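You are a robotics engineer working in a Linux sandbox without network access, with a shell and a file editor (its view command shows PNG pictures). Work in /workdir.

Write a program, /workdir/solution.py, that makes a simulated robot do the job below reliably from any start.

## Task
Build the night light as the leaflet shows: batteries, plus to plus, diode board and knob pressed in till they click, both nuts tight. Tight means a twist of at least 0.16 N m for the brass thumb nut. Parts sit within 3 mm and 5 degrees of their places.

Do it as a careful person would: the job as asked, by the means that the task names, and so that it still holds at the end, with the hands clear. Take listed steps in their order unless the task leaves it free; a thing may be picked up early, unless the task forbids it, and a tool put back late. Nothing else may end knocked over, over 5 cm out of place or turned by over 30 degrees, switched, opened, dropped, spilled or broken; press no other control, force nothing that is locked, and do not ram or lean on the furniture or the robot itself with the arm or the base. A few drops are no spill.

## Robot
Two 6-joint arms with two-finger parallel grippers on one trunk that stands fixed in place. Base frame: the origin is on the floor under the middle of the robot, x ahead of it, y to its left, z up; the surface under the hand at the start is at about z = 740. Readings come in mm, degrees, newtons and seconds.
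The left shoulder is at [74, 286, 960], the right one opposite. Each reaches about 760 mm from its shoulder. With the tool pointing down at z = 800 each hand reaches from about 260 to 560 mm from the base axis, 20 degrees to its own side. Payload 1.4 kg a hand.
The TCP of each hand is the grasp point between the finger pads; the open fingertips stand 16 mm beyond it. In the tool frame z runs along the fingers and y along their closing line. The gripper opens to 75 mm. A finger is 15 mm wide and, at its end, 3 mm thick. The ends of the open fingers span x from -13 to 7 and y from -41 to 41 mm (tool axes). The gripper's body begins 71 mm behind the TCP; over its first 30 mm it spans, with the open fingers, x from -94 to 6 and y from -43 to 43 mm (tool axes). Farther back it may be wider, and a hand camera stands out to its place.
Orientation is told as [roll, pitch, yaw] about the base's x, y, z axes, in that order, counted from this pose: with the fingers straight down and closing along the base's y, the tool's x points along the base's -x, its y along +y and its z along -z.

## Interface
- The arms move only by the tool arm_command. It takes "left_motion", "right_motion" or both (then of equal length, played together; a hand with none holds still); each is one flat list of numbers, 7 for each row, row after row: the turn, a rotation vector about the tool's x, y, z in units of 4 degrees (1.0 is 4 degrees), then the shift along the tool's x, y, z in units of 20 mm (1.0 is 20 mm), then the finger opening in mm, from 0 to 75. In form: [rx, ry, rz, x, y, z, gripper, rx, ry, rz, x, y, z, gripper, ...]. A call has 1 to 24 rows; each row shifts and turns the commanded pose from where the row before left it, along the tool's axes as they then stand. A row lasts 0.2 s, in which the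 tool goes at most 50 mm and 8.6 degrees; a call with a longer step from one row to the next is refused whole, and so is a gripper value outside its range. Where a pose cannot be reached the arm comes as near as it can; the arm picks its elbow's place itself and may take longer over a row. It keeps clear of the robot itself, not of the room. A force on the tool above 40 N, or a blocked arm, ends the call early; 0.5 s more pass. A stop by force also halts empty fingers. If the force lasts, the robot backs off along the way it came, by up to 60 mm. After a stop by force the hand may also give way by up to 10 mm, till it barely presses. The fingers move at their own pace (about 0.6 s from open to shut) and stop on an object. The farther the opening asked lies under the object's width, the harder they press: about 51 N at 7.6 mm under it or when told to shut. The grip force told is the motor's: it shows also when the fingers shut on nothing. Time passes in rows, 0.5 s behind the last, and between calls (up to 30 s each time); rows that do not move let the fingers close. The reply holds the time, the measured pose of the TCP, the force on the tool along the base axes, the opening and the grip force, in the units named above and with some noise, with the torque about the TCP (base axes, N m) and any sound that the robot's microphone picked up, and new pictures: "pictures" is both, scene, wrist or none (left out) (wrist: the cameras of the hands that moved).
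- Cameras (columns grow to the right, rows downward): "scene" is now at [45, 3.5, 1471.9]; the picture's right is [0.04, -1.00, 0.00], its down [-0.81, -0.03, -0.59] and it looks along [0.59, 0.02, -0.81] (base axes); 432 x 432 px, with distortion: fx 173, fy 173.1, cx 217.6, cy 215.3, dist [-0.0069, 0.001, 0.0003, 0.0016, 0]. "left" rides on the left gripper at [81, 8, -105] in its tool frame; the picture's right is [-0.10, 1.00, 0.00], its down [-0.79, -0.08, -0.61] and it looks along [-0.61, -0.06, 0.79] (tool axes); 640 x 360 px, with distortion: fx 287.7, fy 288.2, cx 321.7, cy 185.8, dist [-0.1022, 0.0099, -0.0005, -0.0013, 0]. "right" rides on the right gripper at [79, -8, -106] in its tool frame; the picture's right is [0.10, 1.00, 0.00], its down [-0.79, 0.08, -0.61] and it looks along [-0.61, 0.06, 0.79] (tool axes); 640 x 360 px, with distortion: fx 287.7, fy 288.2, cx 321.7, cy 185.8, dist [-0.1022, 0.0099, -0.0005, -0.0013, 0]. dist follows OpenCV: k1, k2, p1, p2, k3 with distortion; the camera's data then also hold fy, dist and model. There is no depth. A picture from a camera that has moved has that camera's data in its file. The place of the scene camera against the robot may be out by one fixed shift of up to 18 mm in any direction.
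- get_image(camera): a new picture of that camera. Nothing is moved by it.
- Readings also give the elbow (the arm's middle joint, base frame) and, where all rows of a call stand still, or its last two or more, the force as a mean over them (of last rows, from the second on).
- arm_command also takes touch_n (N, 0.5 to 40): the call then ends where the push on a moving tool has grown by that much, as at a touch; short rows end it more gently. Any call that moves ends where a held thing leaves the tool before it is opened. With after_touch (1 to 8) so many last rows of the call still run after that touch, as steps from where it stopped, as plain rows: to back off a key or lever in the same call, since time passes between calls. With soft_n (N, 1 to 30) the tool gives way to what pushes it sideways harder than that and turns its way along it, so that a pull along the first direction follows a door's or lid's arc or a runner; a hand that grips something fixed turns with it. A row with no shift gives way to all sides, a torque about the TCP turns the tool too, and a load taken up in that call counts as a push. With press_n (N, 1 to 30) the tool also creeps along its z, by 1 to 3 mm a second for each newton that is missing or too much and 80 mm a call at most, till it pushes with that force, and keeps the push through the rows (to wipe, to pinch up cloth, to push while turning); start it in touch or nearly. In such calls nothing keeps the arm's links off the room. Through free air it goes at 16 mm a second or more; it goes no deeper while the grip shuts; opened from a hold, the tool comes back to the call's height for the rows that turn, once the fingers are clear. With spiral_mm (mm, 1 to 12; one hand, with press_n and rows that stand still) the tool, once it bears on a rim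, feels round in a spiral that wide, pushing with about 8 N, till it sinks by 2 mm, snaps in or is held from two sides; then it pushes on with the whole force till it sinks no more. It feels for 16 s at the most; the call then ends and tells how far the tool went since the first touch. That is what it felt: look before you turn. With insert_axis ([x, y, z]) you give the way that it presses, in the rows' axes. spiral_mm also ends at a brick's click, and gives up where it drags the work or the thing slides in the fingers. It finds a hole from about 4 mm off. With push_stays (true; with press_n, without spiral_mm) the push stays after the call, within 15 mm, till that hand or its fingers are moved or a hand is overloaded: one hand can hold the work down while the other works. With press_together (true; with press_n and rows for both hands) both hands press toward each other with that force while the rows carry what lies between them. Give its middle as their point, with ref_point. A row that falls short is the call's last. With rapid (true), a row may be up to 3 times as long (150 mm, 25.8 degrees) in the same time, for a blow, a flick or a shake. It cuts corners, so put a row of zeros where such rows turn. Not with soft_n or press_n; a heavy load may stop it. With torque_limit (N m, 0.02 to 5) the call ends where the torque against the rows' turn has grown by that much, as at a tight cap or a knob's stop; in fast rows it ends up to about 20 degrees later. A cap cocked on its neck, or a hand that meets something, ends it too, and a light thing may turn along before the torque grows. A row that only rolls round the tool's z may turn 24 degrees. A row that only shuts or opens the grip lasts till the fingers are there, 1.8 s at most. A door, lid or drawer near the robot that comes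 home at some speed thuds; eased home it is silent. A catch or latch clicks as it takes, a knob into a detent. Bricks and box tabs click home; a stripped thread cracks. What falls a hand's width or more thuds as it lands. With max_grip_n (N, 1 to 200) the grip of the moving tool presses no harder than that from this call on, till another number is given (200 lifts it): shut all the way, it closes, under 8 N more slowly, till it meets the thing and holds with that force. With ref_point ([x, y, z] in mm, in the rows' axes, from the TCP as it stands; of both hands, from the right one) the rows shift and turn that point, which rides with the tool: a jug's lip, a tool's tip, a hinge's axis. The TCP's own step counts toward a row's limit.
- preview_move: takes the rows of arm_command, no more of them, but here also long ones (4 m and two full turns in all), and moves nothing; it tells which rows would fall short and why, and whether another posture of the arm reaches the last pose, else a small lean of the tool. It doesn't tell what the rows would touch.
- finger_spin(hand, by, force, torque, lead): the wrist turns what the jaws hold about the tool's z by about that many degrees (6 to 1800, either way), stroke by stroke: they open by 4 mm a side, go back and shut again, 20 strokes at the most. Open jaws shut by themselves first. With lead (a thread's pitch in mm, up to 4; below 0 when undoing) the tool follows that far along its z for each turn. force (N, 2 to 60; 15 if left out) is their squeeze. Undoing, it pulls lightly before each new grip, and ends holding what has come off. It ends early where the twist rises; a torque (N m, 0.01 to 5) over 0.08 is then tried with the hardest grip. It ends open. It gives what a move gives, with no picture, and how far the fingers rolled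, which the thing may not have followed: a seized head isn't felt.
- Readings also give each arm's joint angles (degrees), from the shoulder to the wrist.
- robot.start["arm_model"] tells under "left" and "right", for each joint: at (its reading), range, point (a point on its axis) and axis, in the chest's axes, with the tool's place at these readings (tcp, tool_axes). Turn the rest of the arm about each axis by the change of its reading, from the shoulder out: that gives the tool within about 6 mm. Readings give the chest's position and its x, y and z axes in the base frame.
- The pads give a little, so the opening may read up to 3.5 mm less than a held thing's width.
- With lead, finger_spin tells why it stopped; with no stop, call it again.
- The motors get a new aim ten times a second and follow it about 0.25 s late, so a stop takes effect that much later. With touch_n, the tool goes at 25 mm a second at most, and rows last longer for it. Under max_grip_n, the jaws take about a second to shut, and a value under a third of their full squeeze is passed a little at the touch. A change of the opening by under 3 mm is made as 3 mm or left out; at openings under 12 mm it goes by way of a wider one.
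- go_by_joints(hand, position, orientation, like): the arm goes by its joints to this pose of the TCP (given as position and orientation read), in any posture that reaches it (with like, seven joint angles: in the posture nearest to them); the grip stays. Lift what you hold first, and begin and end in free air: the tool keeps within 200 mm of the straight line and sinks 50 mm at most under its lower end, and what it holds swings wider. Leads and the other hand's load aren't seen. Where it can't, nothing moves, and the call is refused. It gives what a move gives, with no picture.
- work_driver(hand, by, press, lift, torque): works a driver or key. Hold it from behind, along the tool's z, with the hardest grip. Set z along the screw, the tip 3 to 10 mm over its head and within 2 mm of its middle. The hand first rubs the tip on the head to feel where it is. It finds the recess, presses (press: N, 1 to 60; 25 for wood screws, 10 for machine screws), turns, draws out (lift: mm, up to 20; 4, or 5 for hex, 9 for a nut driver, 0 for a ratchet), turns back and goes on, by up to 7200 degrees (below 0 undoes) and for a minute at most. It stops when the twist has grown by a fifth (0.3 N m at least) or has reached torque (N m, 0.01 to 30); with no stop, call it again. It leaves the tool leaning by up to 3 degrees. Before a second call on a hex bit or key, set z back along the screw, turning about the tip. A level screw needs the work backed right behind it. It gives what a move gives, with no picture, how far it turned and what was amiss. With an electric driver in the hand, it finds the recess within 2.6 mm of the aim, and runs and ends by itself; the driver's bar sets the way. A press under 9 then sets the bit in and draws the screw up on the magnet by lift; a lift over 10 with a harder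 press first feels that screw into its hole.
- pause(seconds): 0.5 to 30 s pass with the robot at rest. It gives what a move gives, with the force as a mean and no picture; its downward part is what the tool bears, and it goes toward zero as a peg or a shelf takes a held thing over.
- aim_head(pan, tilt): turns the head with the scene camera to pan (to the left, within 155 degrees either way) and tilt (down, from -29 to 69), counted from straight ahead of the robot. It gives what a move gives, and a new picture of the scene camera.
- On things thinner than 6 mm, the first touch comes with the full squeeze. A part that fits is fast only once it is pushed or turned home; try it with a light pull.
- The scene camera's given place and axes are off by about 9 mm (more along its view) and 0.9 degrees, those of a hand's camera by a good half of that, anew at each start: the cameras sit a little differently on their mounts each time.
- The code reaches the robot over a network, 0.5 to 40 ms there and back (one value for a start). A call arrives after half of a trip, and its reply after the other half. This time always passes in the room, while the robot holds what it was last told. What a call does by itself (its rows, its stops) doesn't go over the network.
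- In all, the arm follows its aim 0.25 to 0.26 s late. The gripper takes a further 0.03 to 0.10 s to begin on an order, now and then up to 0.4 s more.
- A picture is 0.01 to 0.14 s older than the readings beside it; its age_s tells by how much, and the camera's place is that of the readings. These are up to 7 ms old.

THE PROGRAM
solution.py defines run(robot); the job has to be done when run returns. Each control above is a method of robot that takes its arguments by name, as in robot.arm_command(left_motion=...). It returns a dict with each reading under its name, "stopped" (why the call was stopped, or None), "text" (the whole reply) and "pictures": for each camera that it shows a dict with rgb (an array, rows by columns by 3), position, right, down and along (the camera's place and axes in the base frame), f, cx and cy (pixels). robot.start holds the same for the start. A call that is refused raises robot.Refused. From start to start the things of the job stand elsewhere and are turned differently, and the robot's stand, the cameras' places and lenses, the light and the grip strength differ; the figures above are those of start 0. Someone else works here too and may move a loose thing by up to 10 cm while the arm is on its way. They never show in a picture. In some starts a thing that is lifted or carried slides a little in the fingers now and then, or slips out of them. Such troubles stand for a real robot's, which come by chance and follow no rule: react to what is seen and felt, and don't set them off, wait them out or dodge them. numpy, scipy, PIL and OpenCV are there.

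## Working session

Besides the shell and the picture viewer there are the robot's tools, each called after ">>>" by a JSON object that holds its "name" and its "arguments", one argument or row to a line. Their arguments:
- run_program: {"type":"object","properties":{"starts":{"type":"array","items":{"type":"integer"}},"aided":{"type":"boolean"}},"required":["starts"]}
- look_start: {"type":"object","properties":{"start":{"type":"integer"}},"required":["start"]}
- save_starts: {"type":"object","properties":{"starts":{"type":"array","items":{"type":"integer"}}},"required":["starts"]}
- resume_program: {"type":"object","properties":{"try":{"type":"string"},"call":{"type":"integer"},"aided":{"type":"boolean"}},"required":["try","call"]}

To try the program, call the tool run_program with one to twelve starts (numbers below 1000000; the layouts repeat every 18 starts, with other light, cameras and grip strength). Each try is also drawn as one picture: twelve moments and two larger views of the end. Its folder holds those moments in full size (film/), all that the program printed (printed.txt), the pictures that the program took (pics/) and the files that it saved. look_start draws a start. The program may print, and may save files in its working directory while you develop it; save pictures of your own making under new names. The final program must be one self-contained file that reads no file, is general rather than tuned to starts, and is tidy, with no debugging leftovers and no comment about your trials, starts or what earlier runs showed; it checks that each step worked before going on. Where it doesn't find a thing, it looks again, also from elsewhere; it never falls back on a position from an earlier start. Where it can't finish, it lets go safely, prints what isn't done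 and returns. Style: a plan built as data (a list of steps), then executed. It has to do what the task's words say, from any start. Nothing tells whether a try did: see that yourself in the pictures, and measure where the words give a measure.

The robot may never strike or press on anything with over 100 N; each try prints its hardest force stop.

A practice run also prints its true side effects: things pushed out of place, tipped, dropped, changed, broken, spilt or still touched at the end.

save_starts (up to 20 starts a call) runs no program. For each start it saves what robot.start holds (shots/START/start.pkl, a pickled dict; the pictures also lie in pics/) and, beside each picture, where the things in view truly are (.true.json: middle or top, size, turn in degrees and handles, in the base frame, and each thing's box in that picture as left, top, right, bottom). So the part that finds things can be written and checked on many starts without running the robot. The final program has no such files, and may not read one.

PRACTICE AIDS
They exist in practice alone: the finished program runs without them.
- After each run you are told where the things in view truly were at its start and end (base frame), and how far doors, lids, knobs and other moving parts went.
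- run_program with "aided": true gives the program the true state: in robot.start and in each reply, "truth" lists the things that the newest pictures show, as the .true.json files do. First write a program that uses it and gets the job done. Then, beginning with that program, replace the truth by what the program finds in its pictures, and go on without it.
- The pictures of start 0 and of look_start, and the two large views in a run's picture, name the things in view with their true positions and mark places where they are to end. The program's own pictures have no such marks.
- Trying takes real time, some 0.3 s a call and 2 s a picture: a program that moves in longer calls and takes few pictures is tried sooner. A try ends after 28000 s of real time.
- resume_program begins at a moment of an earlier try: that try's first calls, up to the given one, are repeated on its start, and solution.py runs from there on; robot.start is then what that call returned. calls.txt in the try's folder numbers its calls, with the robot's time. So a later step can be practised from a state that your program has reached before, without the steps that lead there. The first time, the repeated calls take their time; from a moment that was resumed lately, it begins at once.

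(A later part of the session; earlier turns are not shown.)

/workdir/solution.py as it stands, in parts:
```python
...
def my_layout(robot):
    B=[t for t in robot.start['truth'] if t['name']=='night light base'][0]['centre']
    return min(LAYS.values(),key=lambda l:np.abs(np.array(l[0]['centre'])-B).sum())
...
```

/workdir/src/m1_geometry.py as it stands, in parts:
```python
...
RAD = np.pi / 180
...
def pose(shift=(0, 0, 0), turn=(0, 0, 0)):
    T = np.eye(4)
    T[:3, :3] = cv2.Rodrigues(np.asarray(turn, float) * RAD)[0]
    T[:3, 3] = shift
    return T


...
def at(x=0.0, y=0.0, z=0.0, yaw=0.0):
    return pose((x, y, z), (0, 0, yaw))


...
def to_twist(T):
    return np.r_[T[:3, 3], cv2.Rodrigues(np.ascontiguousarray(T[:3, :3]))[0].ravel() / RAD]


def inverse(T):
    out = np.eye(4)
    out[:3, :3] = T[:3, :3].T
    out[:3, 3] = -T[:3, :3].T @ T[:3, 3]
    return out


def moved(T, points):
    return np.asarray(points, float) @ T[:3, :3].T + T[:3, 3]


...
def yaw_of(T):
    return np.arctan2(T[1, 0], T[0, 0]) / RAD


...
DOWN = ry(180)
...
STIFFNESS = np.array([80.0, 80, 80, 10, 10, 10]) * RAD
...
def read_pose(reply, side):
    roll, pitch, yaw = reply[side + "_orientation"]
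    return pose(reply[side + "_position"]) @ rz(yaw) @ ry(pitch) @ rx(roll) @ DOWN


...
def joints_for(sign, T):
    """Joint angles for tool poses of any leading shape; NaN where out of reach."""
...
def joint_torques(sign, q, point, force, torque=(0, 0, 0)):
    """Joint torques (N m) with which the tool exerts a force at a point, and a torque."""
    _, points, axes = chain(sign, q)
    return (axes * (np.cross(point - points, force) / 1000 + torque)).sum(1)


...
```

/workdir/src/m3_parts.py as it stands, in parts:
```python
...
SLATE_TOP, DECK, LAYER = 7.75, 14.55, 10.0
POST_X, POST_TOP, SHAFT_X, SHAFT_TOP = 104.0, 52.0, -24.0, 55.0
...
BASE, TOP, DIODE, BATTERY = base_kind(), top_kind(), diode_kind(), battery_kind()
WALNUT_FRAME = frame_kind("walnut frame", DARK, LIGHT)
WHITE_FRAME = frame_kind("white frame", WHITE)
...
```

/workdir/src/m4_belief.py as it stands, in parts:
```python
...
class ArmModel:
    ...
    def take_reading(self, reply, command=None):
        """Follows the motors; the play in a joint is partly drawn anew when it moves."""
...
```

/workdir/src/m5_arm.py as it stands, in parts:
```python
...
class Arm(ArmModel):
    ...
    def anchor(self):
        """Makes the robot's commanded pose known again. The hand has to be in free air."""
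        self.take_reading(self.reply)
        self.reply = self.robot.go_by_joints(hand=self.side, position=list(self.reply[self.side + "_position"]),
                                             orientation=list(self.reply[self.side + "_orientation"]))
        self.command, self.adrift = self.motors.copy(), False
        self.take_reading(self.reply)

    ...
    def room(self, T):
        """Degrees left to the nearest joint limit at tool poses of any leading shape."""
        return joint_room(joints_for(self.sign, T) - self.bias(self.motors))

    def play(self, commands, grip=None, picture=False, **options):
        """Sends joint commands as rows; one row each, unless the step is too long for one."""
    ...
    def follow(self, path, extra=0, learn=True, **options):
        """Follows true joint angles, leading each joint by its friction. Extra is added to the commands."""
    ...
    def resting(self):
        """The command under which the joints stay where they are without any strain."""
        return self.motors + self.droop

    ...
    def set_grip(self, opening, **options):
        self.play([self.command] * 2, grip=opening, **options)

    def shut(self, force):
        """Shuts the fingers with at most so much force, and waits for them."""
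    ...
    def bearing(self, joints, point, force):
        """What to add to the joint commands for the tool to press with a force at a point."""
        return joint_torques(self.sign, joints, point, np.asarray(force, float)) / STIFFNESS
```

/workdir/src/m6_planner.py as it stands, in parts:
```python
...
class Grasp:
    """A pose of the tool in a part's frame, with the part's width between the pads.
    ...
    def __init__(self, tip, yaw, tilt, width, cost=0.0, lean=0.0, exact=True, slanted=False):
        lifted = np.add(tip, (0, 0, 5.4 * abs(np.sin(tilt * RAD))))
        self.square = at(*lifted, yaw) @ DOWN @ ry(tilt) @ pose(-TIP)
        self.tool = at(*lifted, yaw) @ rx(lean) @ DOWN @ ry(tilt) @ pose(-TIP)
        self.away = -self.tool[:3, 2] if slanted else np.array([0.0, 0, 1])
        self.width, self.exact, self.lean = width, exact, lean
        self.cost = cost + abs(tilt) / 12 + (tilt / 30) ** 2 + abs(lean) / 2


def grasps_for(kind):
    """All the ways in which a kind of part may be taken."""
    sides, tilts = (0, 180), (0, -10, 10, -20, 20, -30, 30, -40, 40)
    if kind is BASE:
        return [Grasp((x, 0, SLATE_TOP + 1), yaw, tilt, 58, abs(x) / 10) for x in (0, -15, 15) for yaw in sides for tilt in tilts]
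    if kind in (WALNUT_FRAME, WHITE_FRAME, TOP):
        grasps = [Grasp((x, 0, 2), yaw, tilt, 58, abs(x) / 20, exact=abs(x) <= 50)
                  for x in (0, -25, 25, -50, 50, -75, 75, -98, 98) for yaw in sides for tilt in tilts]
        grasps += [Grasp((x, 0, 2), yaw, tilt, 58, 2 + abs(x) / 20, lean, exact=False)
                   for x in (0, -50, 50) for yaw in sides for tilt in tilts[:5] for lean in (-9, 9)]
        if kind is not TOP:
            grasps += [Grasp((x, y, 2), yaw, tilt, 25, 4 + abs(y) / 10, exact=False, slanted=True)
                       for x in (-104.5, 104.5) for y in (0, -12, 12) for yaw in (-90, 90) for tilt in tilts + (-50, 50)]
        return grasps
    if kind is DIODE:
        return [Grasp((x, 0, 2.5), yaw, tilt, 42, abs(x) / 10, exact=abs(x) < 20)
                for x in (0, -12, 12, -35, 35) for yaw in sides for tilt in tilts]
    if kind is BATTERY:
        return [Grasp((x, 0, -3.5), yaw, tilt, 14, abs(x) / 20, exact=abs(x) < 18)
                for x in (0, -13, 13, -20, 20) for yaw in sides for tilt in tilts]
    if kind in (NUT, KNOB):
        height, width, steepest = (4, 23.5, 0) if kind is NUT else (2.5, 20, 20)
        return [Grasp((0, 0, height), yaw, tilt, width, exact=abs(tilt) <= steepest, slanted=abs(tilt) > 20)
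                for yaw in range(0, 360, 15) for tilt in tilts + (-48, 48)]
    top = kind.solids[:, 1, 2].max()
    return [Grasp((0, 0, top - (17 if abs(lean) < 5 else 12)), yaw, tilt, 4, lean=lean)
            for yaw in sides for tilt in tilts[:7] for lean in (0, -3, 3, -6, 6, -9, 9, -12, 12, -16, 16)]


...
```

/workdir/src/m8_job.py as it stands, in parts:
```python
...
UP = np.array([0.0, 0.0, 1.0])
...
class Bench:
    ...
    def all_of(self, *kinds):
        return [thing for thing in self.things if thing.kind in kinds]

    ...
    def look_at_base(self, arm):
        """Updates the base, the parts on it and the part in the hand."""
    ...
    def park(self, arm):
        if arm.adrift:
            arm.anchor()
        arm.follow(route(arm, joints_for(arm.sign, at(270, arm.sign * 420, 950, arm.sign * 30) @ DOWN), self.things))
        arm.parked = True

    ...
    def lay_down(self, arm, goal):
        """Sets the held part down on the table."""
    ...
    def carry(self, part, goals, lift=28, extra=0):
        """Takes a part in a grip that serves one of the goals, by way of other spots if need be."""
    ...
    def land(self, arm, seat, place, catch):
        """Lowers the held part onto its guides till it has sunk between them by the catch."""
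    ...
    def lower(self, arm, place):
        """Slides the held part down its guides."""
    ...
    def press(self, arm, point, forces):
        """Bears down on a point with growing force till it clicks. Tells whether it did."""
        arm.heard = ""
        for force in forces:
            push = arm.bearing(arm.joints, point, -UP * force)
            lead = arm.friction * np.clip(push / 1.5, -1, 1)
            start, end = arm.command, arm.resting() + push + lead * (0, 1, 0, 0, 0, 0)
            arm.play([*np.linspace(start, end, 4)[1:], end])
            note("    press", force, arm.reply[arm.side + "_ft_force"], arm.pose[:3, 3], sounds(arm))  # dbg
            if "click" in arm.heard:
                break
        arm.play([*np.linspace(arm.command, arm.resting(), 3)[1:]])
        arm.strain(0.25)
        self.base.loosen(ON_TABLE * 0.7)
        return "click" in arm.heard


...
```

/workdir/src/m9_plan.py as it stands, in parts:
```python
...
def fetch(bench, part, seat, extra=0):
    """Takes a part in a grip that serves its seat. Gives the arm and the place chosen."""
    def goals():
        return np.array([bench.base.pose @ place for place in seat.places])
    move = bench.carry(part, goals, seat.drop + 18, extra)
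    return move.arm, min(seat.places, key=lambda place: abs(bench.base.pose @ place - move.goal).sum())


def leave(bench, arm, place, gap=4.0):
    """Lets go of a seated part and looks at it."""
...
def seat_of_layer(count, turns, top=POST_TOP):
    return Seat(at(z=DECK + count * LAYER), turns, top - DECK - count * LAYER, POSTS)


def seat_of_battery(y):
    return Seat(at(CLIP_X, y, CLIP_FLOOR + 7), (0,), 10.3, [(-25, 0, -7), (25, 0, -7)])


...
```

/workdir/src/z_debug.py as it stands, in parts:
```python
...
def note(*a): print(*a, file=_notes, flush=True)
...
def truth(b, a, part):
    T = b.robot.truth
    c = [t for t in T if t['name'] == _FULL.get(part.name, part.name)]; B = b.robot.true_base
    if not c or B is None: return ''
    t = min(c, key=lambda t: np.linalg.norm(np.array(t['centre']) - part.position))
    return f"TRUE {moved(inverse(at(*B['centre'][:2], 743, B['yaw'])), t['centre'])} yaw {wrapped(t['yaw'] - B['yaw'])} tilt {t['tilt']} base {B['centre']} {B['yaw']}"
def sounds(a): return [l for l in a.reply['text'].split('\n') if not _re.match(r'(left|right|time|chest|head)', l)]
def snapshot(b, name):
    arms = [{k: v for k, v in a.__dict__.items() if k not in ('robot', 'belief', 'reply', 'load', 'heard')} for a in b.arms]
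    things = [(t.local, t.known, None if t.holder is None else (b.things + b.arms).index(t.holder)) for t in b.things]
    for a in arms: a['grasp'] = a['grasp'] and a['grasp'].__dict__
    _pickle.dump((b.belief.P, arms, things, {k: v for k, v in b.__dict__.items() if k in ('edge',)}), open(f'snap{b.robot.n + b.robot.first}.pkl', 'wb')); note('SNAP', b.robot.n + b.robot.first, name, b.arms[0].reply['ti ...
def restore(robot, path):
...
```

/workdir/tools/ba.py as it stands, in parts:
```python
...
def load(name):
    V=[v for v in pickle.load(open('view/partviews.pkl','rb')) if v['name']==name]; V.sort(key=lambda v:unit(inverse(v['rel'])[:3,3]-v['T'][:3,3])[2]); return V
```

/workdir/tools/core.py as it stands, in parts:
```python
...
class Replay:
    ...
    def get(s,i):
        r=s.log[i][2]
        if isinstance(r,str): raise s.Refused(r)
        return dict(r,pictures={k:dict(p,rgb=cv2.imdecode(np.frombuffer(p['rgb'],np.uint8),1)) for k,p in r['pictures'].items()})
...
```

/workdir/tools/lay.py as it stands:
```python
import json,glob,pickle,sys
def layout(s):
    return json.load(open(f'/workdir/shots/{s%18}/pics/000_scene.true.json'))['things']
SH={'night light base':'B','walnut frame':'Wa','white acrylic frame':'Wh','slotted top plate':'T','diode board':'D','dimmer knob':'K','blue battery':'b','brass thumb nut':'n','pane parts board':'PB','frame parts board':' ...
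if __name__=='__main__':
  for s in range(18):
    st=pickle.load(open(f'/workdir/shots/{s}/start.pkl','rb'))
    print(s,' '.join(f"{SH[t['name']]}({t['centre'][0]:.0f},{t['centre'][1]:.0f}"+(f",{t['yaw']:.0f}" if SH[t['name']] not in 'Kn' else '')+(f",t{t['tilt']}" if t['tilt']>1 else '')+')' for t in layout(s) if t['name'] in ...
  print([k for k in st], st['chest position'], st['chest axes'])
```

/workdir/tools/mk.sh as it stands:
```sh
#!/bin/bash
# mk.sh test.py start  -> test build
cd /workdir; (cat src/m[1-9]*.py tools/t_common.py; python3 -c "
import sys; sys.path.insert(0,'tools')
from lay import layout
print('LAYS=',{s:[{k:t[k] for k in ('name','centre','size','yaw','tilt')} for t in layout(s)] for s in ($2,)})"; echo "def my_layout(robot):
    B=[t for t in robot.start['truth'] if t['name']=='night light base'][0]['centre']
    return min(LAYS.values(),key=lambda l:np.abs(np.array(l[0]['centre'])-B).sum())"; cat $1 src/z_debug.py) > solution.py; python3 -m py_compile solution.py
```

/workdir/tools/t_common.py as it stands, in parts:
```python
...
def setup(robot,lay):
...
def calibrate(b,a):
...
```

View /workdir/view/a.png

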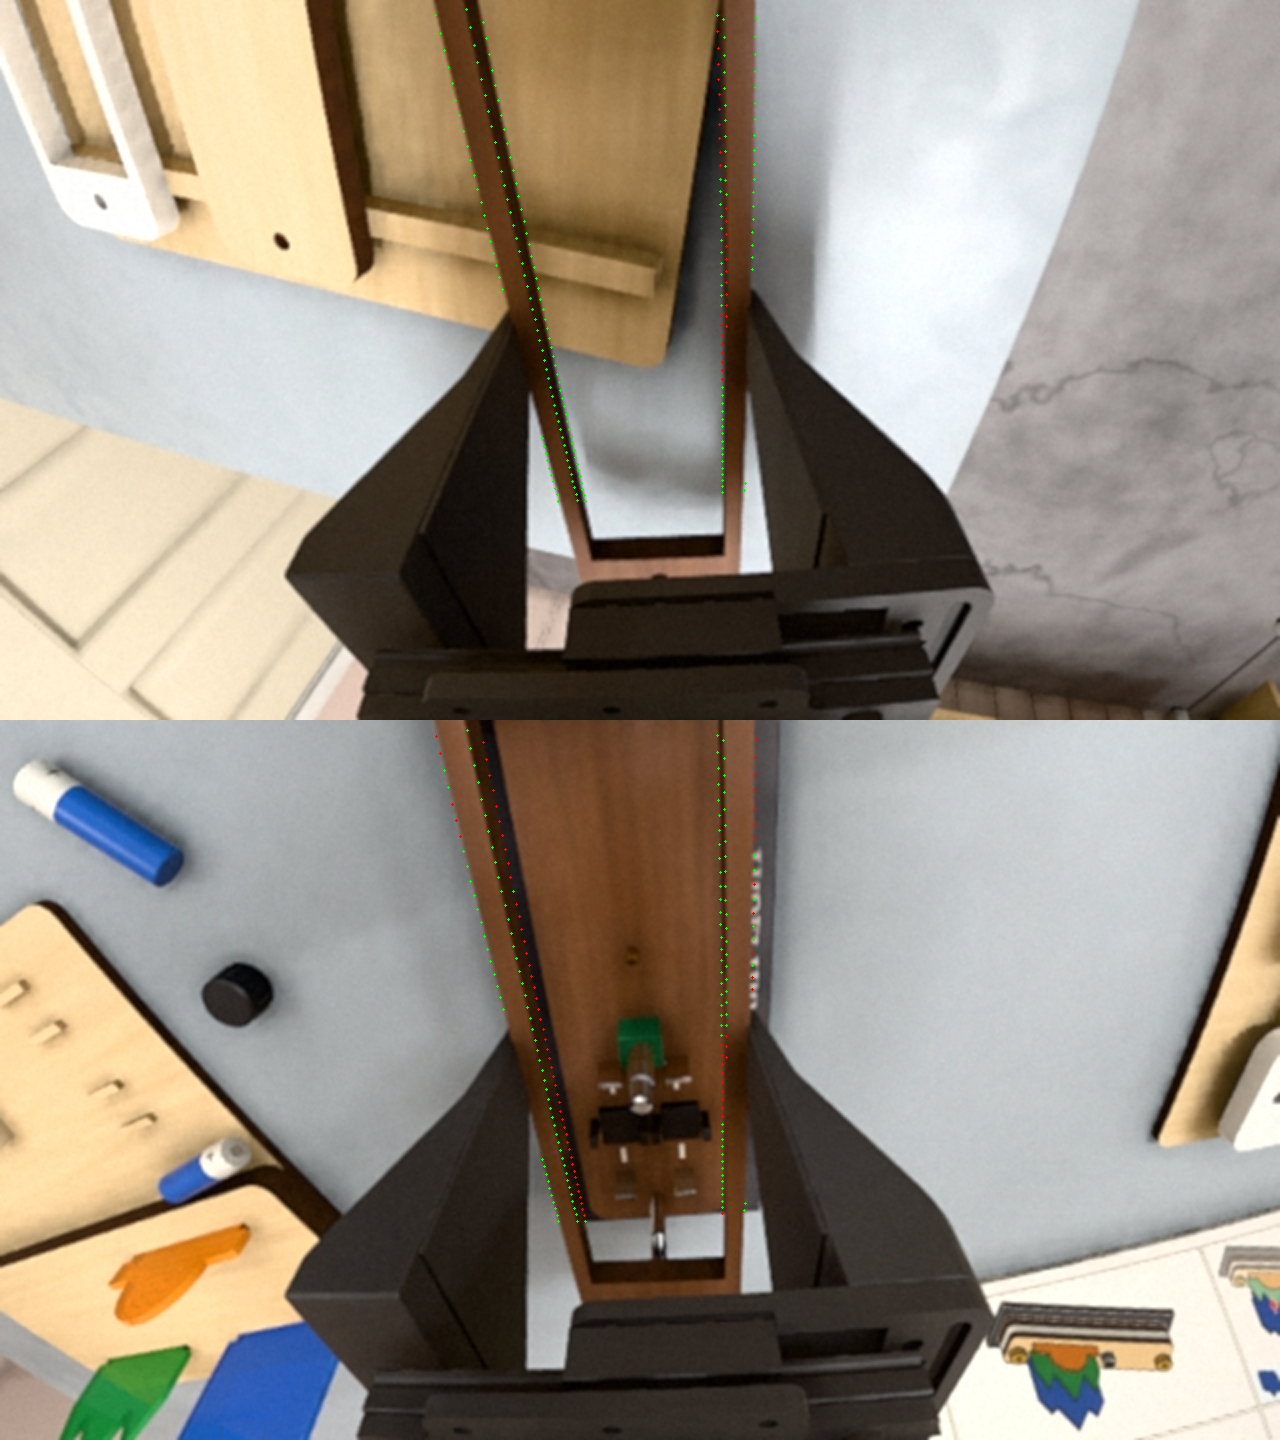

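```bash
cd /workdir
python3 - <<'E'
p='src/z_debug.py'; s=open(p).read()
s=s.replace("b.arms[0].reply['time_s'], b.arms[1].reply['time_s'])","max(a.reply['time_s'] for a in b.arms))")
open(p,'w').write(s)
p='src/m8_job.py'; s=open(p).read()
s=s.replace('"click" in arm.heard','"snap" in arm.heard')
open(p,'w').write(s)
E
cat > tools/t6.py <<'E'
def tr(b,arm,part):
    r=b.robot.arm_command(**{arm.side+'_motion':[0,0,0,0,0,0,arm.grip]},pictures='wrist'); arm.reply=r; arm.take_reading(r)
    return truth(b,arm,part)
def run(robot):
    b=restore(robot,'/workdir/runs/018_start53/snap59.pkl'); arm=b.arms[1]; nut=arm.load; place=at(104,0,44.55)
    def axis(): return b.base.pose@place
    rel=inverse(axis())@arm.pose; y0=yaw_of(rel@DOWN); h0=rel[2,3]; note('rel',to_twist(rel@DOWN),arm.motors)
    def tool(yaw,h): return axis()@at(0,0,h,yaw)@DOWN@pose((-1.5,0,0))
    ys=y0+np.arange(-300,301,5); room=arm.room(np.array([tool(y,h0) for y in ys])); k=60
    lo=k; hi=k
    while room[lo-1]>4: lo-=1
    while room[hi+1]>4: hi+=1
    lo,hi=ys[lo],ys[hi]; note('range',y0,lo,hi)
    def stroke(a,z,h,force,step=8,**o):
        path=np.array([joints_for(arm.sign,tool(y,h)) for y in np.linspace(a,z,int(abs(z-a)/step)+2)[1:]])
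        ex=np.array([arm.bearing(q,axis()[:3,3],-UP*force) for q in path])
        t=arm.reply['time_s']; arm.follow(path,extra=ex,learn=False,picture=True,**o)
        note(f' stroke {a:.0f}->{z:.0f} dt {arm.reply["time_s"]-t:.1f}',to_twist(inverse(axis())@arm.pose@DOWN),'lag',arm.command-arm.motors,arm.reply['right_ft_force'],arm.reply['right_torque'],arm.opening,truth(b,arm,nut)[:40],sounds(arm))
    def pull():
        z=arm.pose[2,3]; arm.play([arm.resting()+arm.bearing(arm.joints,axis()[:3,3],UP*2.5)-arm.friction*(0,1,0,0,0,0)]*3,picture=True); note(' pull',arm.pose[2,3]-z,arm.reply['right_ft_force'],truth(b,arm,nut)[:40])
    y=y0
    while y-lo>20:
        z=max(y-45,lo); stroke(y,z,h0-.5,3); y=z
    pull()
    stroke(y,y,h0-.5,2)
    for n in range(4):
        h=(inverse(axis())@arm.pose)[2,3]
        arm.play([arm.resting()]*2); arm.set_grip(42); arm.load=None
        stroke(y,hi,h,0,step=22,rapid=True)
        b.look_at_base(arm)
        arm.shut(15); note(' shut',arm.opening,arm.reply['right_grip_force'],arm.reply['time_s'])
        stroke(hi,lo,h-.3,2,step=16,rapid=True); y=lo
E
bash tools/mk.sh tools/t6.py 17
```

```text
(no output)
```

>>> {"name": "resume_program", "arguments": {
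  "try": "018_start53",
  "call": 59,
  "aided": true
}}

```text
start 53: the program ran to its end; ended at 152 s after 30 calls; force stops 0; side effects: light nut1 is still touched; picture: runs/019_start53/film.png
truly, at the start (base frame, mm): night light base middle [366.0, -11.0, 769.0], turned 167.0 degrees; walnut frame middle [306.0, 451.0, 755.0], turned -86.0 degrees; white acrylic frame middle [503.0, 332.0, 761.0], turned -97.0 degrees; slotted top plate middle [414.0, 343.0, 761.0], turned -97.0 degrees; orange acrylic pane middle [432.0, -261.0, 775.0], turned -87.0 degrees; green acrylic pane middle [514.0, -385.0, 793.0], turned -87.0 degrees; blue acrylic pane middle [507.0, -257.0, 810.0], turned -87.0 degrees; diode board middle [329.0, -362.0, 751.0], turned 81.0 degrees; dimmer knob middle [336.0, -151.0, 747.0], turned -100.0 degrees; blue battery middle [399.0, -223.0, 753.0], turned 101.0 degrees; blue battery middle [269.0, -157.0, 747.0], turned -148.0 degrees; brass thumb nut middle [233.0, -311.0, 747.0], turned 168.0 degrees; brass thumb nut middle [244.0, -435.0, 747.0], turned 56.0 degrees; pane parts board middle [416.0, -328.0, 750.0], turned -87.0 degrees; frame parts board middle [414.0, 343.0, 748.0], turned -97.0 degrees
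truly, at the end (base frame, mm): night light base middle [365.0, -12.0, 769.0], turned 168.0 degrees; walnut frame middle [306.0, 451.0, 755.0], turned -86.0 degrees; white acrylic frame middle [503.0, 332.0, 761.0], turned -97.0 degrees; slotted top plate middle [414.0, 343.0, 761.0], turned -97.0 degrees; blue acrylic pane middle [507.0, -257.0, 810.0], turned -87.0 degrees; diode board middle [329.0, -362.0, 751.0], turned 81.0 degrees; blue battery middle [399.0, -223.0, 753.0], turned 101.0 degrees; blue battery middle [269.0, -157.0, 747.0], turned -148.0 degrees; brass thumb nut middle [264.0, 10.0, 798.0], turned 7.0 degrees; brass thumb nut middle [244.0, -435.0, 747.0], turned 56.0 degrees; frame parts board middle [414.0, 343.0, 748.0], turned -97.0 degrees; pane parts board middle [416.0, -328.0, 750.0], turned -87.0 degrees; night light leaflet middle [705.0, 116.0, 873.0], turned -92.0 degrees
```

```bash
cd /workdir; cut -c1-260 runs/019*/notes.txt
```

```text
rel [ -0.74   0.28  24.36  -0.25  -0.55 150.04] [ 48.72  31.63 103.68  46.9   88.55  93.66]
range 150.0396870312367 135.0396870312367 365.03968703123667
 pull 0.9290643992151217 [-0.3, 0.6, -2.8] TRUE [104.35  -0.31  58.  ] yaw 1.0 tilt
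 stroke 150->150 dt 0.9 [ -1.17   1.06  23.88   0.08   0.13 150.06] lag [ 0.03 -1.31  1.17 -1.53  1.69 -0.03] [0.9, 3.2, 0.3] [-0.04, 0.08, -0.02] 22.4 TRUE [104.35  -0.31  58.  ] yaw 1.0 tilt []
 stroke 150->365 dt 2.7 [ 1.97  0.25 23.49 -0.05 -0.07  3.78] lag [-0.46 -2.21  1.27 -1.68  0.09 -2.29] [1.5, 2.5, -1.5] [-0.04, 0.04, -0.04] 42.4 TRUE [104.35  -0.31  58.  ] yaw 21.0 til []
    [5] base True 1.00/134/2.5
 shut 22.9 13.9 113.2
 stroke 365->135 dt 3.7 [ -1.08   2.25  21.54   0.37   0.05 136.43] lag [ 0.25 -1.82  1.16 -1.27  1.45  2.27] [0.2, 1.0, 0.2] [0.1, -0.04, 0.07] 22.9 TRUE [104.35  -0.31  57.  ] yaw 152.0 ti []
 stroke 135->365 dt 2.9 [ 0.6   1.76 20.63  0.01 -0.36  3.9 ] lag [-0.26 -2.02  1.04 -1.74 -0.72 -1.81] [0.8, 2.9, -0.6] [-0.07, -0.04, -0.05] 41.9 TRUE [104.35  -0.31  57.  ] yaw 154.0 ti []
    [12] base True 1.00/131/2.0
 shut 23.1 11.3 124.8
 stroke 365->135 dt 3.8 [  1.68   0.22  18.7   -0.21   0.11 136.3 ] lag [-0.   -1.84  1.09 -1.16  1.88  1.84] [1.5, 1.7, -0.3] [0.12, -0.05, 0.07] 23.1 TRUE [104.35  -0.31  57.  ] yaw -74.0 ti []
 stroke 135->365 dt 2.9 [ 1.37  0.99 18.89  0.05  0.29  3.96] lag [-0.57 -1.91  1.02 -1.67  0.92 -2.19] [1.0, 3.5, -0.7] [0.01, 0.07, -0.02] 42.1 TRUE [104.35  -0.31  57.  ] yaw -71.0 ti []
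    [19] base True 1.00/128/1.8
 shut 23.1 9.4 136.4
 stroke 365->135 dt 3.8 [  1.61   1.09  17.57  -1.28   0.77 138.29] lag [ 0.44 -1.74  1.12 -0.76  0.31  4.45] [0.2, 1.3, -0.7] [0.03, -0.07, 0.06] 23.1 TRUE [103.37  -0.52  56.  ] yaw 63.0 til []
 stroke 135->365 dt 3.0 [-0.93  0.57 19.13 -0.11  0.6   6.47] lag [-0.33 -1.44  0.59 -1.43  0.69  0.48] [0.7, 3.0, -0.8] [-0.04, 0.07, -0.06] 42.2 TRUE [104.35  -0.31  56.  ] yaw 66.0 til []
    [26] base True 1.00/127/1.2
 shut 23.3 10.7 148.0
 stroke 365->135 dt 3.7 [  2.36  -0.84  16.56  -1.45   1.03 140.14] lag [ 0.3  -1.95  1.62 -0.9   0.47  6.1 ] [0.2, 0.8, 0.3] [0.05, -0.1, 0.06] 23.3 TRUE [103.37  -0.52  55.  ] yaw -161.0 t []
```

```bash
cd /workdir; cat > tools/d1.py <<'E'
from core import *
L=pickle.load(open(glob.glob('/workdir/runs/'+sys.argv[1]+'*')[0]+'/log.pkl','rb')); side=sys.argv[2]; sg=1 if side=='left' else -1
for i,(n,k,r) in enumerate(L):
    if isinstance(r,str) or side+'_position' not in r: continue
    T=read_pose(r,side); q=joints_for(sg,T); tau=joint_torques(sg,q,T[:3,3],-np.array(r[side+'_ft_force']),-np.array(r[side+'_torque']))
    ex=[l for l in r['text'].split('\n') if not l.startswith(('left','right','time','chest','head'))]
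    print(i,n[:4],len(k.get(side+'_motion',[]))//7,r['time_s'],q,'lag',tau/STIFFNESS,r[side+'_opening'],ex)
E
python3 tools/d1.py 019 right | cut -c1-200
```

```text
0 star 0 103.2 [ 48.65  31.61 103.74  46.86  88.56  93.6 ] lag [-0.05  0.28 -0.66 -4.61  0.74  1.09] 22.4 ['taken']
1 arm_ 3 104.4 [ 48.65  31.41 103.72  46.88  88.37  93.59] lag [-0.15 -0.63 -0.31  0.75 -0.29 -0.13] 22.4 []
2 arm_ 2 105.3 [ 48.5   31.07 104.53  45.83  88.81  93.57] lag [-0.26  0.33  0.78  3.62  1.67 -0.85] 22.4 []
3 arm_ 2 106.3 [ 48.49  31.12 104.48  45.92  88.6   93.55] lag [-0.22 -0.07  0.09  1.    0.86 -0.2 ] 22.4 []
4 arm_ 2 107.4 [ 48.54  31.19 104.37  46.06  88.6   93.6 ] lag [-0.26 -0.2  -0.14  0.1   0.82  0.12] 42.4 []
5 arm_ 11 110.1 [  62.13   28.98  108.16   44.42   88.59 -106.5 ] lag [-0.01 -0.1   0.52  3.67  0.26  0.47] 42.4 []
6 arm_ 2 111.4 [  62.2    28.91  108.38   44.19   88.58 -107.24] lag [-0.19 -0.12 -0.04  0.3   0.81  0.26] 27.4 []
7 arm_ 2 112.3 [  62.18   28.99  108.24   44.63   88.69 -106.96] lag [-0.01 -0.01 -0.04 -0.19 -0.07  0.3 ] 22.9 []
8 arm_ 2 113.2 [  62.18   28.99  108.24   44.63   88.69 -106.96] lag [ 0.04 -0.14 -0.13 -0.28 -0.28  0.28] 22.9 []
9 arm_ 16 116.9 [ 48.66  29.53 107.83  44.04  89.08 105.85] lag [-0.16  0.22  0.34  1.8   0.74  0.24] 22.9 []
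10 arm_ 2 117.9 [ 48.47  29.6  107.77  44.19  88.92 106.15] lag [-0.04  0.06 -0.23 -1.43  0.28  0.13] 22.9 []
11 arm_ 2 119.0 [ 48.5   29.58 107.78  44.2   88.92 106.18] lag [-0.07 -0.07  0.03  0.57  0.25 -0.28] 41.9 []
12 arm_ 12 121.9 [  61.45   28.73  109.2    43.63   88.21 -108.8 ] lag [-0.22  0.14  0.68  3.79  0.38  0.45] 41.9 []
13 arm_ 2 122.9 [  61.48   28.74  109.25   43.44   88.39 -109.75] lag [-0.01 -0.14  0.05  0.78 -0.06  0.22] 29.9 []
14 arm_ 2 123.8 [  61.47   28.71  109.29   43.42   88.38 -109.57] lag [-0.18 -0.11  0.14  1.53  0.62  0.18] 23.1 []
15 arm_ 2 124.8 [  61.42   28.73  109.25   43.48   88.29 -109.62] lag [-0.06  0.02 -0.12 -0.76 -0.17  0.08] 23.1 []
16 arm_ 16 128.6 [ 48.86  29.78 108.11  43.37  88.59 106.33] lag [ 0.03  0.26  0.66  3.8   0.15 -0.13] 23.1 []
17 arm_ 2 129.5 [ 48.75  29.78 108.18  43.41  88.33 106.81] lag [ 0.04  0.05  0.02 -0.06 -0.05 -0.16] 23.1 []
18 arm_ 2 130.7 [ 48.79  29.77 108.19  43.41  88.33 106.85] lag [ 0.03  0.07  0.38  2.18 -0.04 -0.39] 42.1 []
19 arm_ 12 133.6 [  61.72   28.91  109.46   42.89   89.05 -108.4 ] lag [-0.29  0.2   0.85  4.74  1.27  0.81] 42.1 []
20 arm_ 2 134.6 [  61.77   28.91  109.53   42.78   88.94 -109.26] lag [ 0.04 -0.01  0.36  2.34 -0.01  0.52] 30.2 []
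21 arm_ 2 135.5 [  61.77   29.05  109.3    43.05   89.   -108.96] lag [-0.18  0.05  0.34  2.11  0.46  0.74] 23.1 []
22 arm_ 2 136.4 [  61.77   29.05  109.3    43.05   89.   -108.96] lag [-0.17  0.05  0.27  1.58  0.43  0.59] 23.1 []
23 arm_ 16 140.2 [ 48.5   29.89 108.53  42.43  87.63 103.86] lag [-0.19 -0.    0.24  1.88  0.28  0.12] 23.1 []
24 arm_ 2 141.1 [ 48.41  30.01 108.42  42.45  87.64 103.17] lag [ 0.23 -0.48 -0.27 -0.54 -0.65 -0.56] 23.1 []
25 arm_ 2 142.2 [ 48.4   29.98 108.44  42.39  87.67 102.46] lag [-0.21  0.02  0.06  0.42  0.83  0.01] 42.2 []
26 arm_ 12 145.2 [  61.51   28.48  110.1    42.34   89.28 -111.  ] lag [-0.25  0.08  0.64  3.66  1.2   0.43] 42.2 []
27 arm_ 2 146.2 [  61.57   28.6   110.21   42.13   89.31 -112.54] lag [-0.08 -0.09  0.1   0.84  0.6   0.21] 30.2 []
28 arm_ 2 147.1 [  61.53   28.52  110.29   42.22   89.35 -112.58] lag [-0.07  0.08  0.25  1.28  0.41 -0.03] 23.3 []
29 arm_ 2 148.0 [  61.52   28.51  110.31   42.22   89.35 -112.69] lag [-0.03  0.15  0.41  1.98  0.14  0.14] 23.3 []
30 arm_ 16 151.7 [ 48.59  30.2  108.19  42.3   87.5  102.15] lag [-0.12  0.23  0.32  1.6   0.2   0.21] 23.3 []
```

```bash
cd /workdir; python3 - <<'E'
s=open('tools/t6.py').read()
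a=s.index("    y=y0\n")
s=s[:a]+'''    def still(): arm.play([arm.command]*2); note('   settled lag',arm.command-arm.motors,arm.reply['right_mean force'],arm.reply['right_torque'])
    arm.play([arm.resting()]*2); arm.set_grip(42); arm.load=None; y=y0
    for n in range(3):
        stroke(y,hi-5,h0,0,step=22,rapid=True); still()
        stroke(hi-5,lo+5,h0,0,step=16,rapid=True); y=lo+5; still()
    for n in range(7):
        h=h0-.6*n-1
        stroke(y,hi-5,h,0,step=22,rapid=True); still()
        arm.play([arm.resting()]*6,grip=0,max_grip_n=20); note(' shut',arm.opening,arm.reply['right_grip_force'],arm.reply['time_s'])
        stroke(hi-5,lo+5,h-.3,1,step=16 if n<4 else 7.5,rapid=n<4); y=lo+5; still()
        arm.play([arm.resting()]*2,grip=42)
'''
s=s.replace("learn=False,picture=True","learn=False,picture=force>0")
open('tools/t6.py','w').write(s)
E
bash tools/mk.sh tools/t6.py 17
```

```text
(no output)
```

>>> {"name": "resume_program", "arguments": {
  "try": "018_start53",
  "call": 59,
  "aided": true
}}

```text
start 53: the program ran to its end; ended at 218 s after 59 calls; force stops 0; side effects: none; picture: runs/020_start53/film.png
truly, at the start (base frame, mm): night light base middle [366.0, -11.0, 769.0], turned 167.0 degrees; walnut frame middle [306.0, 451.0, 755.0], turned -86.0 degrees; white acrylic frame middle [503.0, 332.0, 761.0], turned -97.0 degrees; slotted top plate middle [414.0, 343.0, 761.0], turned -97.0 degrees; orange acrylic pane middle [432.0, -261.0, 775.0], turned -87.0 degrees; green acrylic pane middle [514.0, -385.0, 793.0], turned -87.0 degrees; blue acrylic pane middle [507.0, -257.0, 810.0], turned -87.0 degrees; diode board middle [329.0, -362.0, 751.0], turned 81.0 degrees; dimmer knob middle [336.0,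 -151.0, 747.0], turned -100.0 degrees; blue battery middle [399.0, -223.0, 753.0], turned 101.0 degrees; blue battery middle [269.0, -157.0, 747.0], turned -148.0 degrees; brass thumb nut middle [233.0, -311.0, 747.0], turned 168.0 degrees; brass thumb nut middle [244.0, -435.0, 747.0], turned 56.0 degrees; pane parts board middle [416.0, -328.0, 750.0], turned -87.0 degrees; frame parts board middle [414.0, 343.0, 748.0], turned -97.0 degrees
truly, at the end (base frame, mm): night light base middle [365.0, -11.0, 769.0], turned 168.0 degrees; walnut frame middle [306.0, 451.0, 755.0], turned -86.0 degrees; white acrylic frame middle [503.0, 332.0, 761.0], turned -97.0 degrees; slotted top plate middle [414.0, 343.0, 761.0], turned -97.0 degrees; diode board middle [329.0, -362.0, 751.0], turned 81.0 degrees; blue battery middle [399.0, -223.0, 753.0], turned 101.0 degrees; blue battery middle [269.0, -157.0, 747.0], turned -148.0 degrees; brass thumb nut middle [263.0, 11.0, 797.0], turned 109.0 degrees; brass thumb nut middle [244.0, -435.0, 747.0], turned 56.0 degrees; frame parts board middle [414.0, 343.0, 748.0], turned -97.0 degrees; pane parts board middle [416.0, -328.0, 750.0], turned -87.0 degrees; night light leaflet middle [705.0, 116.0, 873.0], turned -92.0 degrees
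```

```bash
cd /workdir; cut -c1-230 runs/020*/notes.txt
```

```text
rel [ -0.74   0.28  24.36  -0.25  -0.55 150.04] [ 48.72  31.63 103.68  46.9   88.55  93.66]
range 150.0396870312367 135.0396870312367 365.03968703123667
 stroke 150->360 dt 2.7 [ 1.1   2.33 25.46 -0.26  0.4  -0.96] lag [-0.41 -1.48  0.39 -1.19  0.84 -1.97] [1.2, 2.4, -0.5] [-0.01, 0.08, -0.07] 42.4 TRUE [104.35  -0.31  58.  ] yaw 4.0 tilt []
   settled lag [-0.38 -1.51  0.47 -1.16  0.84 -0.74] [1.09, 2.5, -0.8] [-0.03, 0.02, -0.02]
 stroke 360->140 dt 3.6 [ -1.52  -0.62  24.14  -0.38   0.5  140.62] lag [ 0.32 -2.11  1.22 -1.54 -0.71  1.57] [2.6, 2.1, -1.4] [-0.06, -0.02, 0.0] 42.4 TRUE [104.35  -0.31  58.  ] yaw 2.0 tilt []
   settled lag [ 0.32 -2.09  1.16 -1.47 -0.69  0.68] [2.6, 2.48, -0.73] [-0.04, 0.04, 0.04]
 stroke 140->360 dt 2.7 [ 0.37  1.94 24.14 -0.1   0.3  -1.15] lag [-0.42 -1.73  0.63 -1.32  0.94 -2.09] [0.7, 3.3, -0.8] [-0.06, 0.06, -0.05] 42.4 TRUE [104.35  -0.31  58.  ] yaw 4.0 tilt []
   settled lag [-0.44 -1.73  0.68 -1.2   0.96 -0.91] [1.03, 2.8, -0.75] [-0.04, 0.05, -0.03]
 stroke 360->140 dt 3.6 [  0.36   0.95  24.31  -0.3    0.39 140.68] lag [ 0.2  -1.87  0.77 -1.45 -0.79  1.45] [2.2, 2.5, -0.8] [-0.08, -0.01, 0.06] 42.4 TRUE [104.35  -0.31  58.  ] yaw 2.0 tilt []
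   settled lag [ 0.19 -1.91  0.81 -1.23 -0.81  0.54] [2.44, 2.02, -0.66] [-0.04, 0.03, 0.06]
 stroke 140->360 dt 2.7 [ 0.72  0.04 25.23 -0.26  0.34 -1.21] lag [-0.51 -1.81  1.05 -1.66  0.95 -2.28] [1.0, 3.1, -0.8] [-0.03, 0.09, -0.05] 42.4 TRUE [104.35  -0.31  58.  ] yaw 4.0 tilt []
   settled lag [-0.51 -1.87  1.13 -1.5   0.96 -1.08] [1.16, 2.94, -0.84] [-0.02, 0.09, 0.03]
 stroke 360->140 dt 3.6 [ -0.3    1.14  24.99  -0.34   0.26 140.75] lag [ 0.28 -1.9   1.01 -1.75 -0.77  1.64] [1.7, 2.0, -0.7] [-0.05, 0.02, 0.04] 42.4 TRUE [104.35  -0.31  58.  ] yaw 3.0 tilt []
   settled lag [ 0.25 -1.84  0.88 -1.57 -0.77  0.7 ] [2.32, 1.84, -0.98] [-0.08, 0.0, 0.01]
 stroke 140->360 dt 2.7 [ 1.06  0.04 24.09 -0.03  0.42 -1.08] lag [-0.59 -2.09  1.22 -1.72  0.81 -2.26] [1.4, 2.8, -0.6] [-0.02, 0.08, -0.03] 42.4 TRUE [104.35  -0.31  58.  ] yaw 4.0 tilt []
   settled lag [-0.5  -2.01  1.12 -1.66  0.89 -0.87] [1.03, 3.59, -0.77] [-0.01, 0.07, -0.01]
 shut 23.0 18.0 134.9
 stroke 360->140 dt 3.6 [ -1.4    1.95  22.14  -0.72   0.33 140.8 ] lag [ 0.59 -1.84  0.95 -1.15 -0.25  2.05] [2.3, 0.7, 1.2] [0.06, -0.06, 0.05] 23.0 TRUE [104.35  -0.31  57.  ] yaw 146.0 ti []
   settled lag [ 0.58 -1.72  0.75 -1.04 -0.23  1.25] [2.32, 0.54, 0.2] [0.09, -0.05, 0.05]
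 stroke 140->360 dt 2.8 [ 0.18  1.04 23.17 -0.11  0.32 -1.15] lag [-0.43 -1.82  0.93 -1.64  0.92 -2.1 ] [1.5, 3.2, -0.8] [-0.04, 0.08, -0.05] 42.0 TRUE [104.33   1.51  57.  ] yaw 151.0 ti []
   settled lag [-0.4  -1.83  0.95 -1.37  0.96 -0.87] [0.71, 3.07, -0.59] [-0.05, 0.04, -0.04]
 shut 22.8 17.9 145.7
 stroke 360->140 dt 3.5 [ -0.97   1.1   22.13  -0.81   0.52 141.1 ] lag [ 0.51 -1.82  1.09 -1.19 -0.18  2.27] [1.9, 0.1, 0.1] [0.12, -0.09, 0.07] 22.8 TRUE [104.56   0.53  57.  ] yaw -68.0 ti []
   settled lag [ 0.47 -1.86  1.14 -1.4  -0.21  1.44] [1.63, 0.49, 0.24] [0.09, -0.06, 0.05]
 stroke 140->360 dt 2.7 [ 0.22  0.83 23.08 -0.05  0.53 -1.02] lag [-0.51 -1.8   1.   -1.78  0.71 -2.08] [0.8, 2.5, -0.6] [-0.06, 0.09, 0.0] 41.9 TRUE [104.56   0.53  57.  ] yaw -66.0 ti []
   settled lag [-0.49 -1.75  0.98 -1.72  0.7  -0.86] [1.01, 3.03, -0.77] [-0.04, 0.03, -0.03]
 shut 22.9 18.7 156.5
 stroke 360->140 dt 3.5 [ -0.5    1.45  22.03  -0.77   0.61 141.  ] lag [ 0.46 -1.59  0.83 -1.06 -0.2   2.12] [2.2, 0.2, 0.0] [0.1, -0.04, 0.02] 22.9 TRUE [104.35  -0.31  56.  ] yaw 75.0 til []
   settled lag [ 0.45 -1.54  0.74 -1.09 -0.16  1.32] [1.98, 0.1, 0.41] [0.13, -0.05, 0.06]
 stroke 140->360 dt 2.7 [ 1.3   1.68 21.47  0.06  0.5  -1.17] lag [-0.6  -1.83  0.78 -1.52  0.72 -2.37] [1.7, 2.9, 0.0] [-0.05, 0.11, -0.04] 41.9 TRUE [104.35  -0.31  56.  ] yaw 80.0 til []
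   settled lag [-0.53 -1.82  0.8  -1.37  0.72 -1.1 ] [0.66, 2.57, -0.72] [-0.06, 0.08, -0.07]
 shut 22.9 18.4 167.2
 stroke 360->140 dt 3.6 [ -0.4    1.98  20.35  -0.88   0.34 140.91] lag [ 0.5  -1.78  0.86 -1.09 -0.16  2.07] [1.5, 1.3, -1.0] [0.06, -0.1, 0.03] 22.9 TRUE [103.37  -0.52  55.  ] yaw -139.0 t []
   settled lag [ 0.46 -1.67  0.7  -1.12 -0.2   0.93] [3.11, 1.16, -0.82] [0.06, 0.0, 0.06]
 stroke 140->360 dt 2.7 [-0.35  2.61 20.99 -0.09  0.4  -1.28] lag [-0.36 -1.64  0.52 -1.28  0.85 -2.13] [1.1, 1.9, -1.3] [-0.05, 0.07, 0.01] 41.9 TRUE [103.37  -0.52  55.  ] yaw -136.0 t []
   settled lag [-0.35 -1.61  0.53 -1.05  0.88 -0.62] [1.01, 2.95, -0.82] [-0.06, 0.05, -0.05]
 shut 23.1 18.7 178.0
 stroke 360->140 dt 7.6 [ -0.21   1.52  19.9   -1.04   0.52 140.11] lag [ 0.49 -1.64  0.63 -0.95 -0.04  1.26] [1.8, 1.5, -0.3] [0.04, -0.04, 0.05] 23.1 TRUE [103.37  -0.52  55.  ] yaw 4.0 tilt []
   settled lag [ 0.49 -1.59  0.54 -0.91 -0.03  0.95] [2.65, 0.84, -0.39] [0.1, -0.04, 0.08]
 stroke 140->360 dt 2.7 [ 0.69  2.04 19.24 -0.04  0.32 -1.23] lag [-0.46 -1.88  0.6  -1.33  0.91 -2.23] [1.1, 2.4, -0.7] [-0.02, 0.13, -0.01] 42.1 TRUE [103.37  -0.52  55.  ] yaw 8.0 tilt []
   settled lag [-0.45 -1.86  0.57 -1.15  0.91 -0.93] [1.16, 2.71, -0.87] [-0.02, 0.05, -0.04]
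 shut 23.1 20.2 192.9
 stroke 360->140 dt 7.7 [ -0.33   2.25  18.8   -0.98   0.52 140.8 ] lag [ 0.56 -1.68  0.57 -0.78 -0.08  2.02] [2.3, -0.2, 0.4] [0.11, -0.03, 0.07] 22.9 TRUE [103.37  -0.52  54.  ] yaw 151.0 ti []
   settled lag [ 0.56 -1.69  0.58 -0.87 -0.05  1.63] [2.06, -0.58, 0.19] [0.13, -0.01, 0.05]
 stroke 140->360 dt 2.8 [ 0.19  0.13 20.44 -0.37  0.43 -0.25] lag [-0.45 -1.62  0.67 -1.16  0.89 -1.23] [0.6, 2.7, -0.5] [-0.05, 0.04, -0.03] 41.9 TRUE [103.37  -0.52  54.  ] yaw 159.0 ti []
   settled lag [-0.45 -1.63  0.68 -1.18  0.88 -0.52] [0.92, 2.63, -0.42] [0.0, 0.03, -0.03]
 shut 22.9 18.4 208.0
 stroke 360->140 dt 7.8 [ -0.11   1.77  19.27  -0.81   0.53 141.  ] lag [ 0.44 -1.6   0.77 -1.08 -0.18  2.1 ] [0.7, 0.6, 1.2] [0.06, -0.1, 0.05] 22.8 TRUE [104.35  -0.31  54.  ] yaw -59.0 ti []
   settled lag [ 0.42 -1.55  0.68 -1.03 -0.17  1.68] [1.74, 0.29, 0.25] [0.11, -0.05, 0.04]
```

```bash
cd /workdir; python3 - <<'E'
p='src/m6_planner.py'; s=open(p).read()
old=s[s.index("        grasps = [Grasp((x, 0, 2), yaw, tilt, 58, abs(x) / 20"):s.index("        grasps += [Grasp((x, 0, 2), yaw, tilt, 58, 2 + abs(x) / 20")]
new='''        grasps = [Grasp((x, 0, 2), yaw, tilt, 58, abs(x) / 40)
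                  for x in (0, -40, 40, -55, 55, -70, 70, -85, 85, -100, 100) for yaw in sides for tilt in tilts]
        for grasp in grasps:
            bearing = min((grasp.bearing((x, 0, LAYER)) for x in (-POST_X, POST_X)), key=lambda angle: abs(angle - 28))
            grasp.exact = 9 < bearing < 51 and abs(grasp.tool[0, 3]) < 95
            grasp.cost += 2.5 * (bearing > 35)
'''
s=s.replace(old,new)
s=s.replace('''(tilt / 30) ** 2 + abs(lean) / 2
''','''(tilt / 30) ** 2 + abs(lean) / 2

    def bearing(self, point):
        """The angle from the fingers' direction at which the hand's camera sees a point of the part."""
        x, _, z = moved(inverse(self.tool), point) - (80, 0, -105)
        return np.arctan2(-x, z) / RAD
''')
open(p,'w').write(s)
E
cat > tools/t5.py <<'E'
import os
def attempt(b,f,*a):
    note('==',f.__name__,getattr(a[0],'name',''))
    try: f(b,*a)
    except Trouble as e:
        note('TROUBLE',e); print('TROUBLE',e); raise
    snapshot(b,f.__name__)
def pane(b,part,seat):
    arm,place=fetch(b,part,seat); b.land(arm,seat,place,2.5); b.lower(arm,place); leave(b,arm,place)
def run(robot):
    st=int(os.getcwd().split('start')[-1]); b=setup(robot,my_layout(robot)); L,R=b.arms
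    for a in b.arms: a.parked=True
    L.anchor(); R.anchor()
    try:
        if st==17:
            b.park(L); calibrate(b,R); b.arms=[R]; bs=b.all_of(BATTERY)
            attempt(b,click_in,bs[1],seat_of_battery(11.5)); attempt(b,click_in,bs[0],seat_of_battery(-11.5))
        elif st in (35,53):
            calibrate(b,L); calibrate(b,R)
            attempt(b,stack,b.all_of(WALNUT_FRAME)[0],seat_of_layer(0,(0,180))); attempt(b,stack,b.all_of(WHITE_FRAME)[0],seat_of_layer(1,(0,180)))
            attempt(b,stack,b.all_of(TOP)[0],seat_of_layer(2,(0,),SHAFT_TOP))
        else:
            calibrate(b,R); b.arms=[R]; goal=at(320,0,743,-90); m=b.carry(b.base,lambda:goal[None]); b.lay_down(m.arm,goal); note(truth(b,L,b.base),to_twist(b.base.pose))
    except Trouble as e: note('END',e)
E
bash tools/mk.sh tools/t5.py 17
```

```text
(no output)
```

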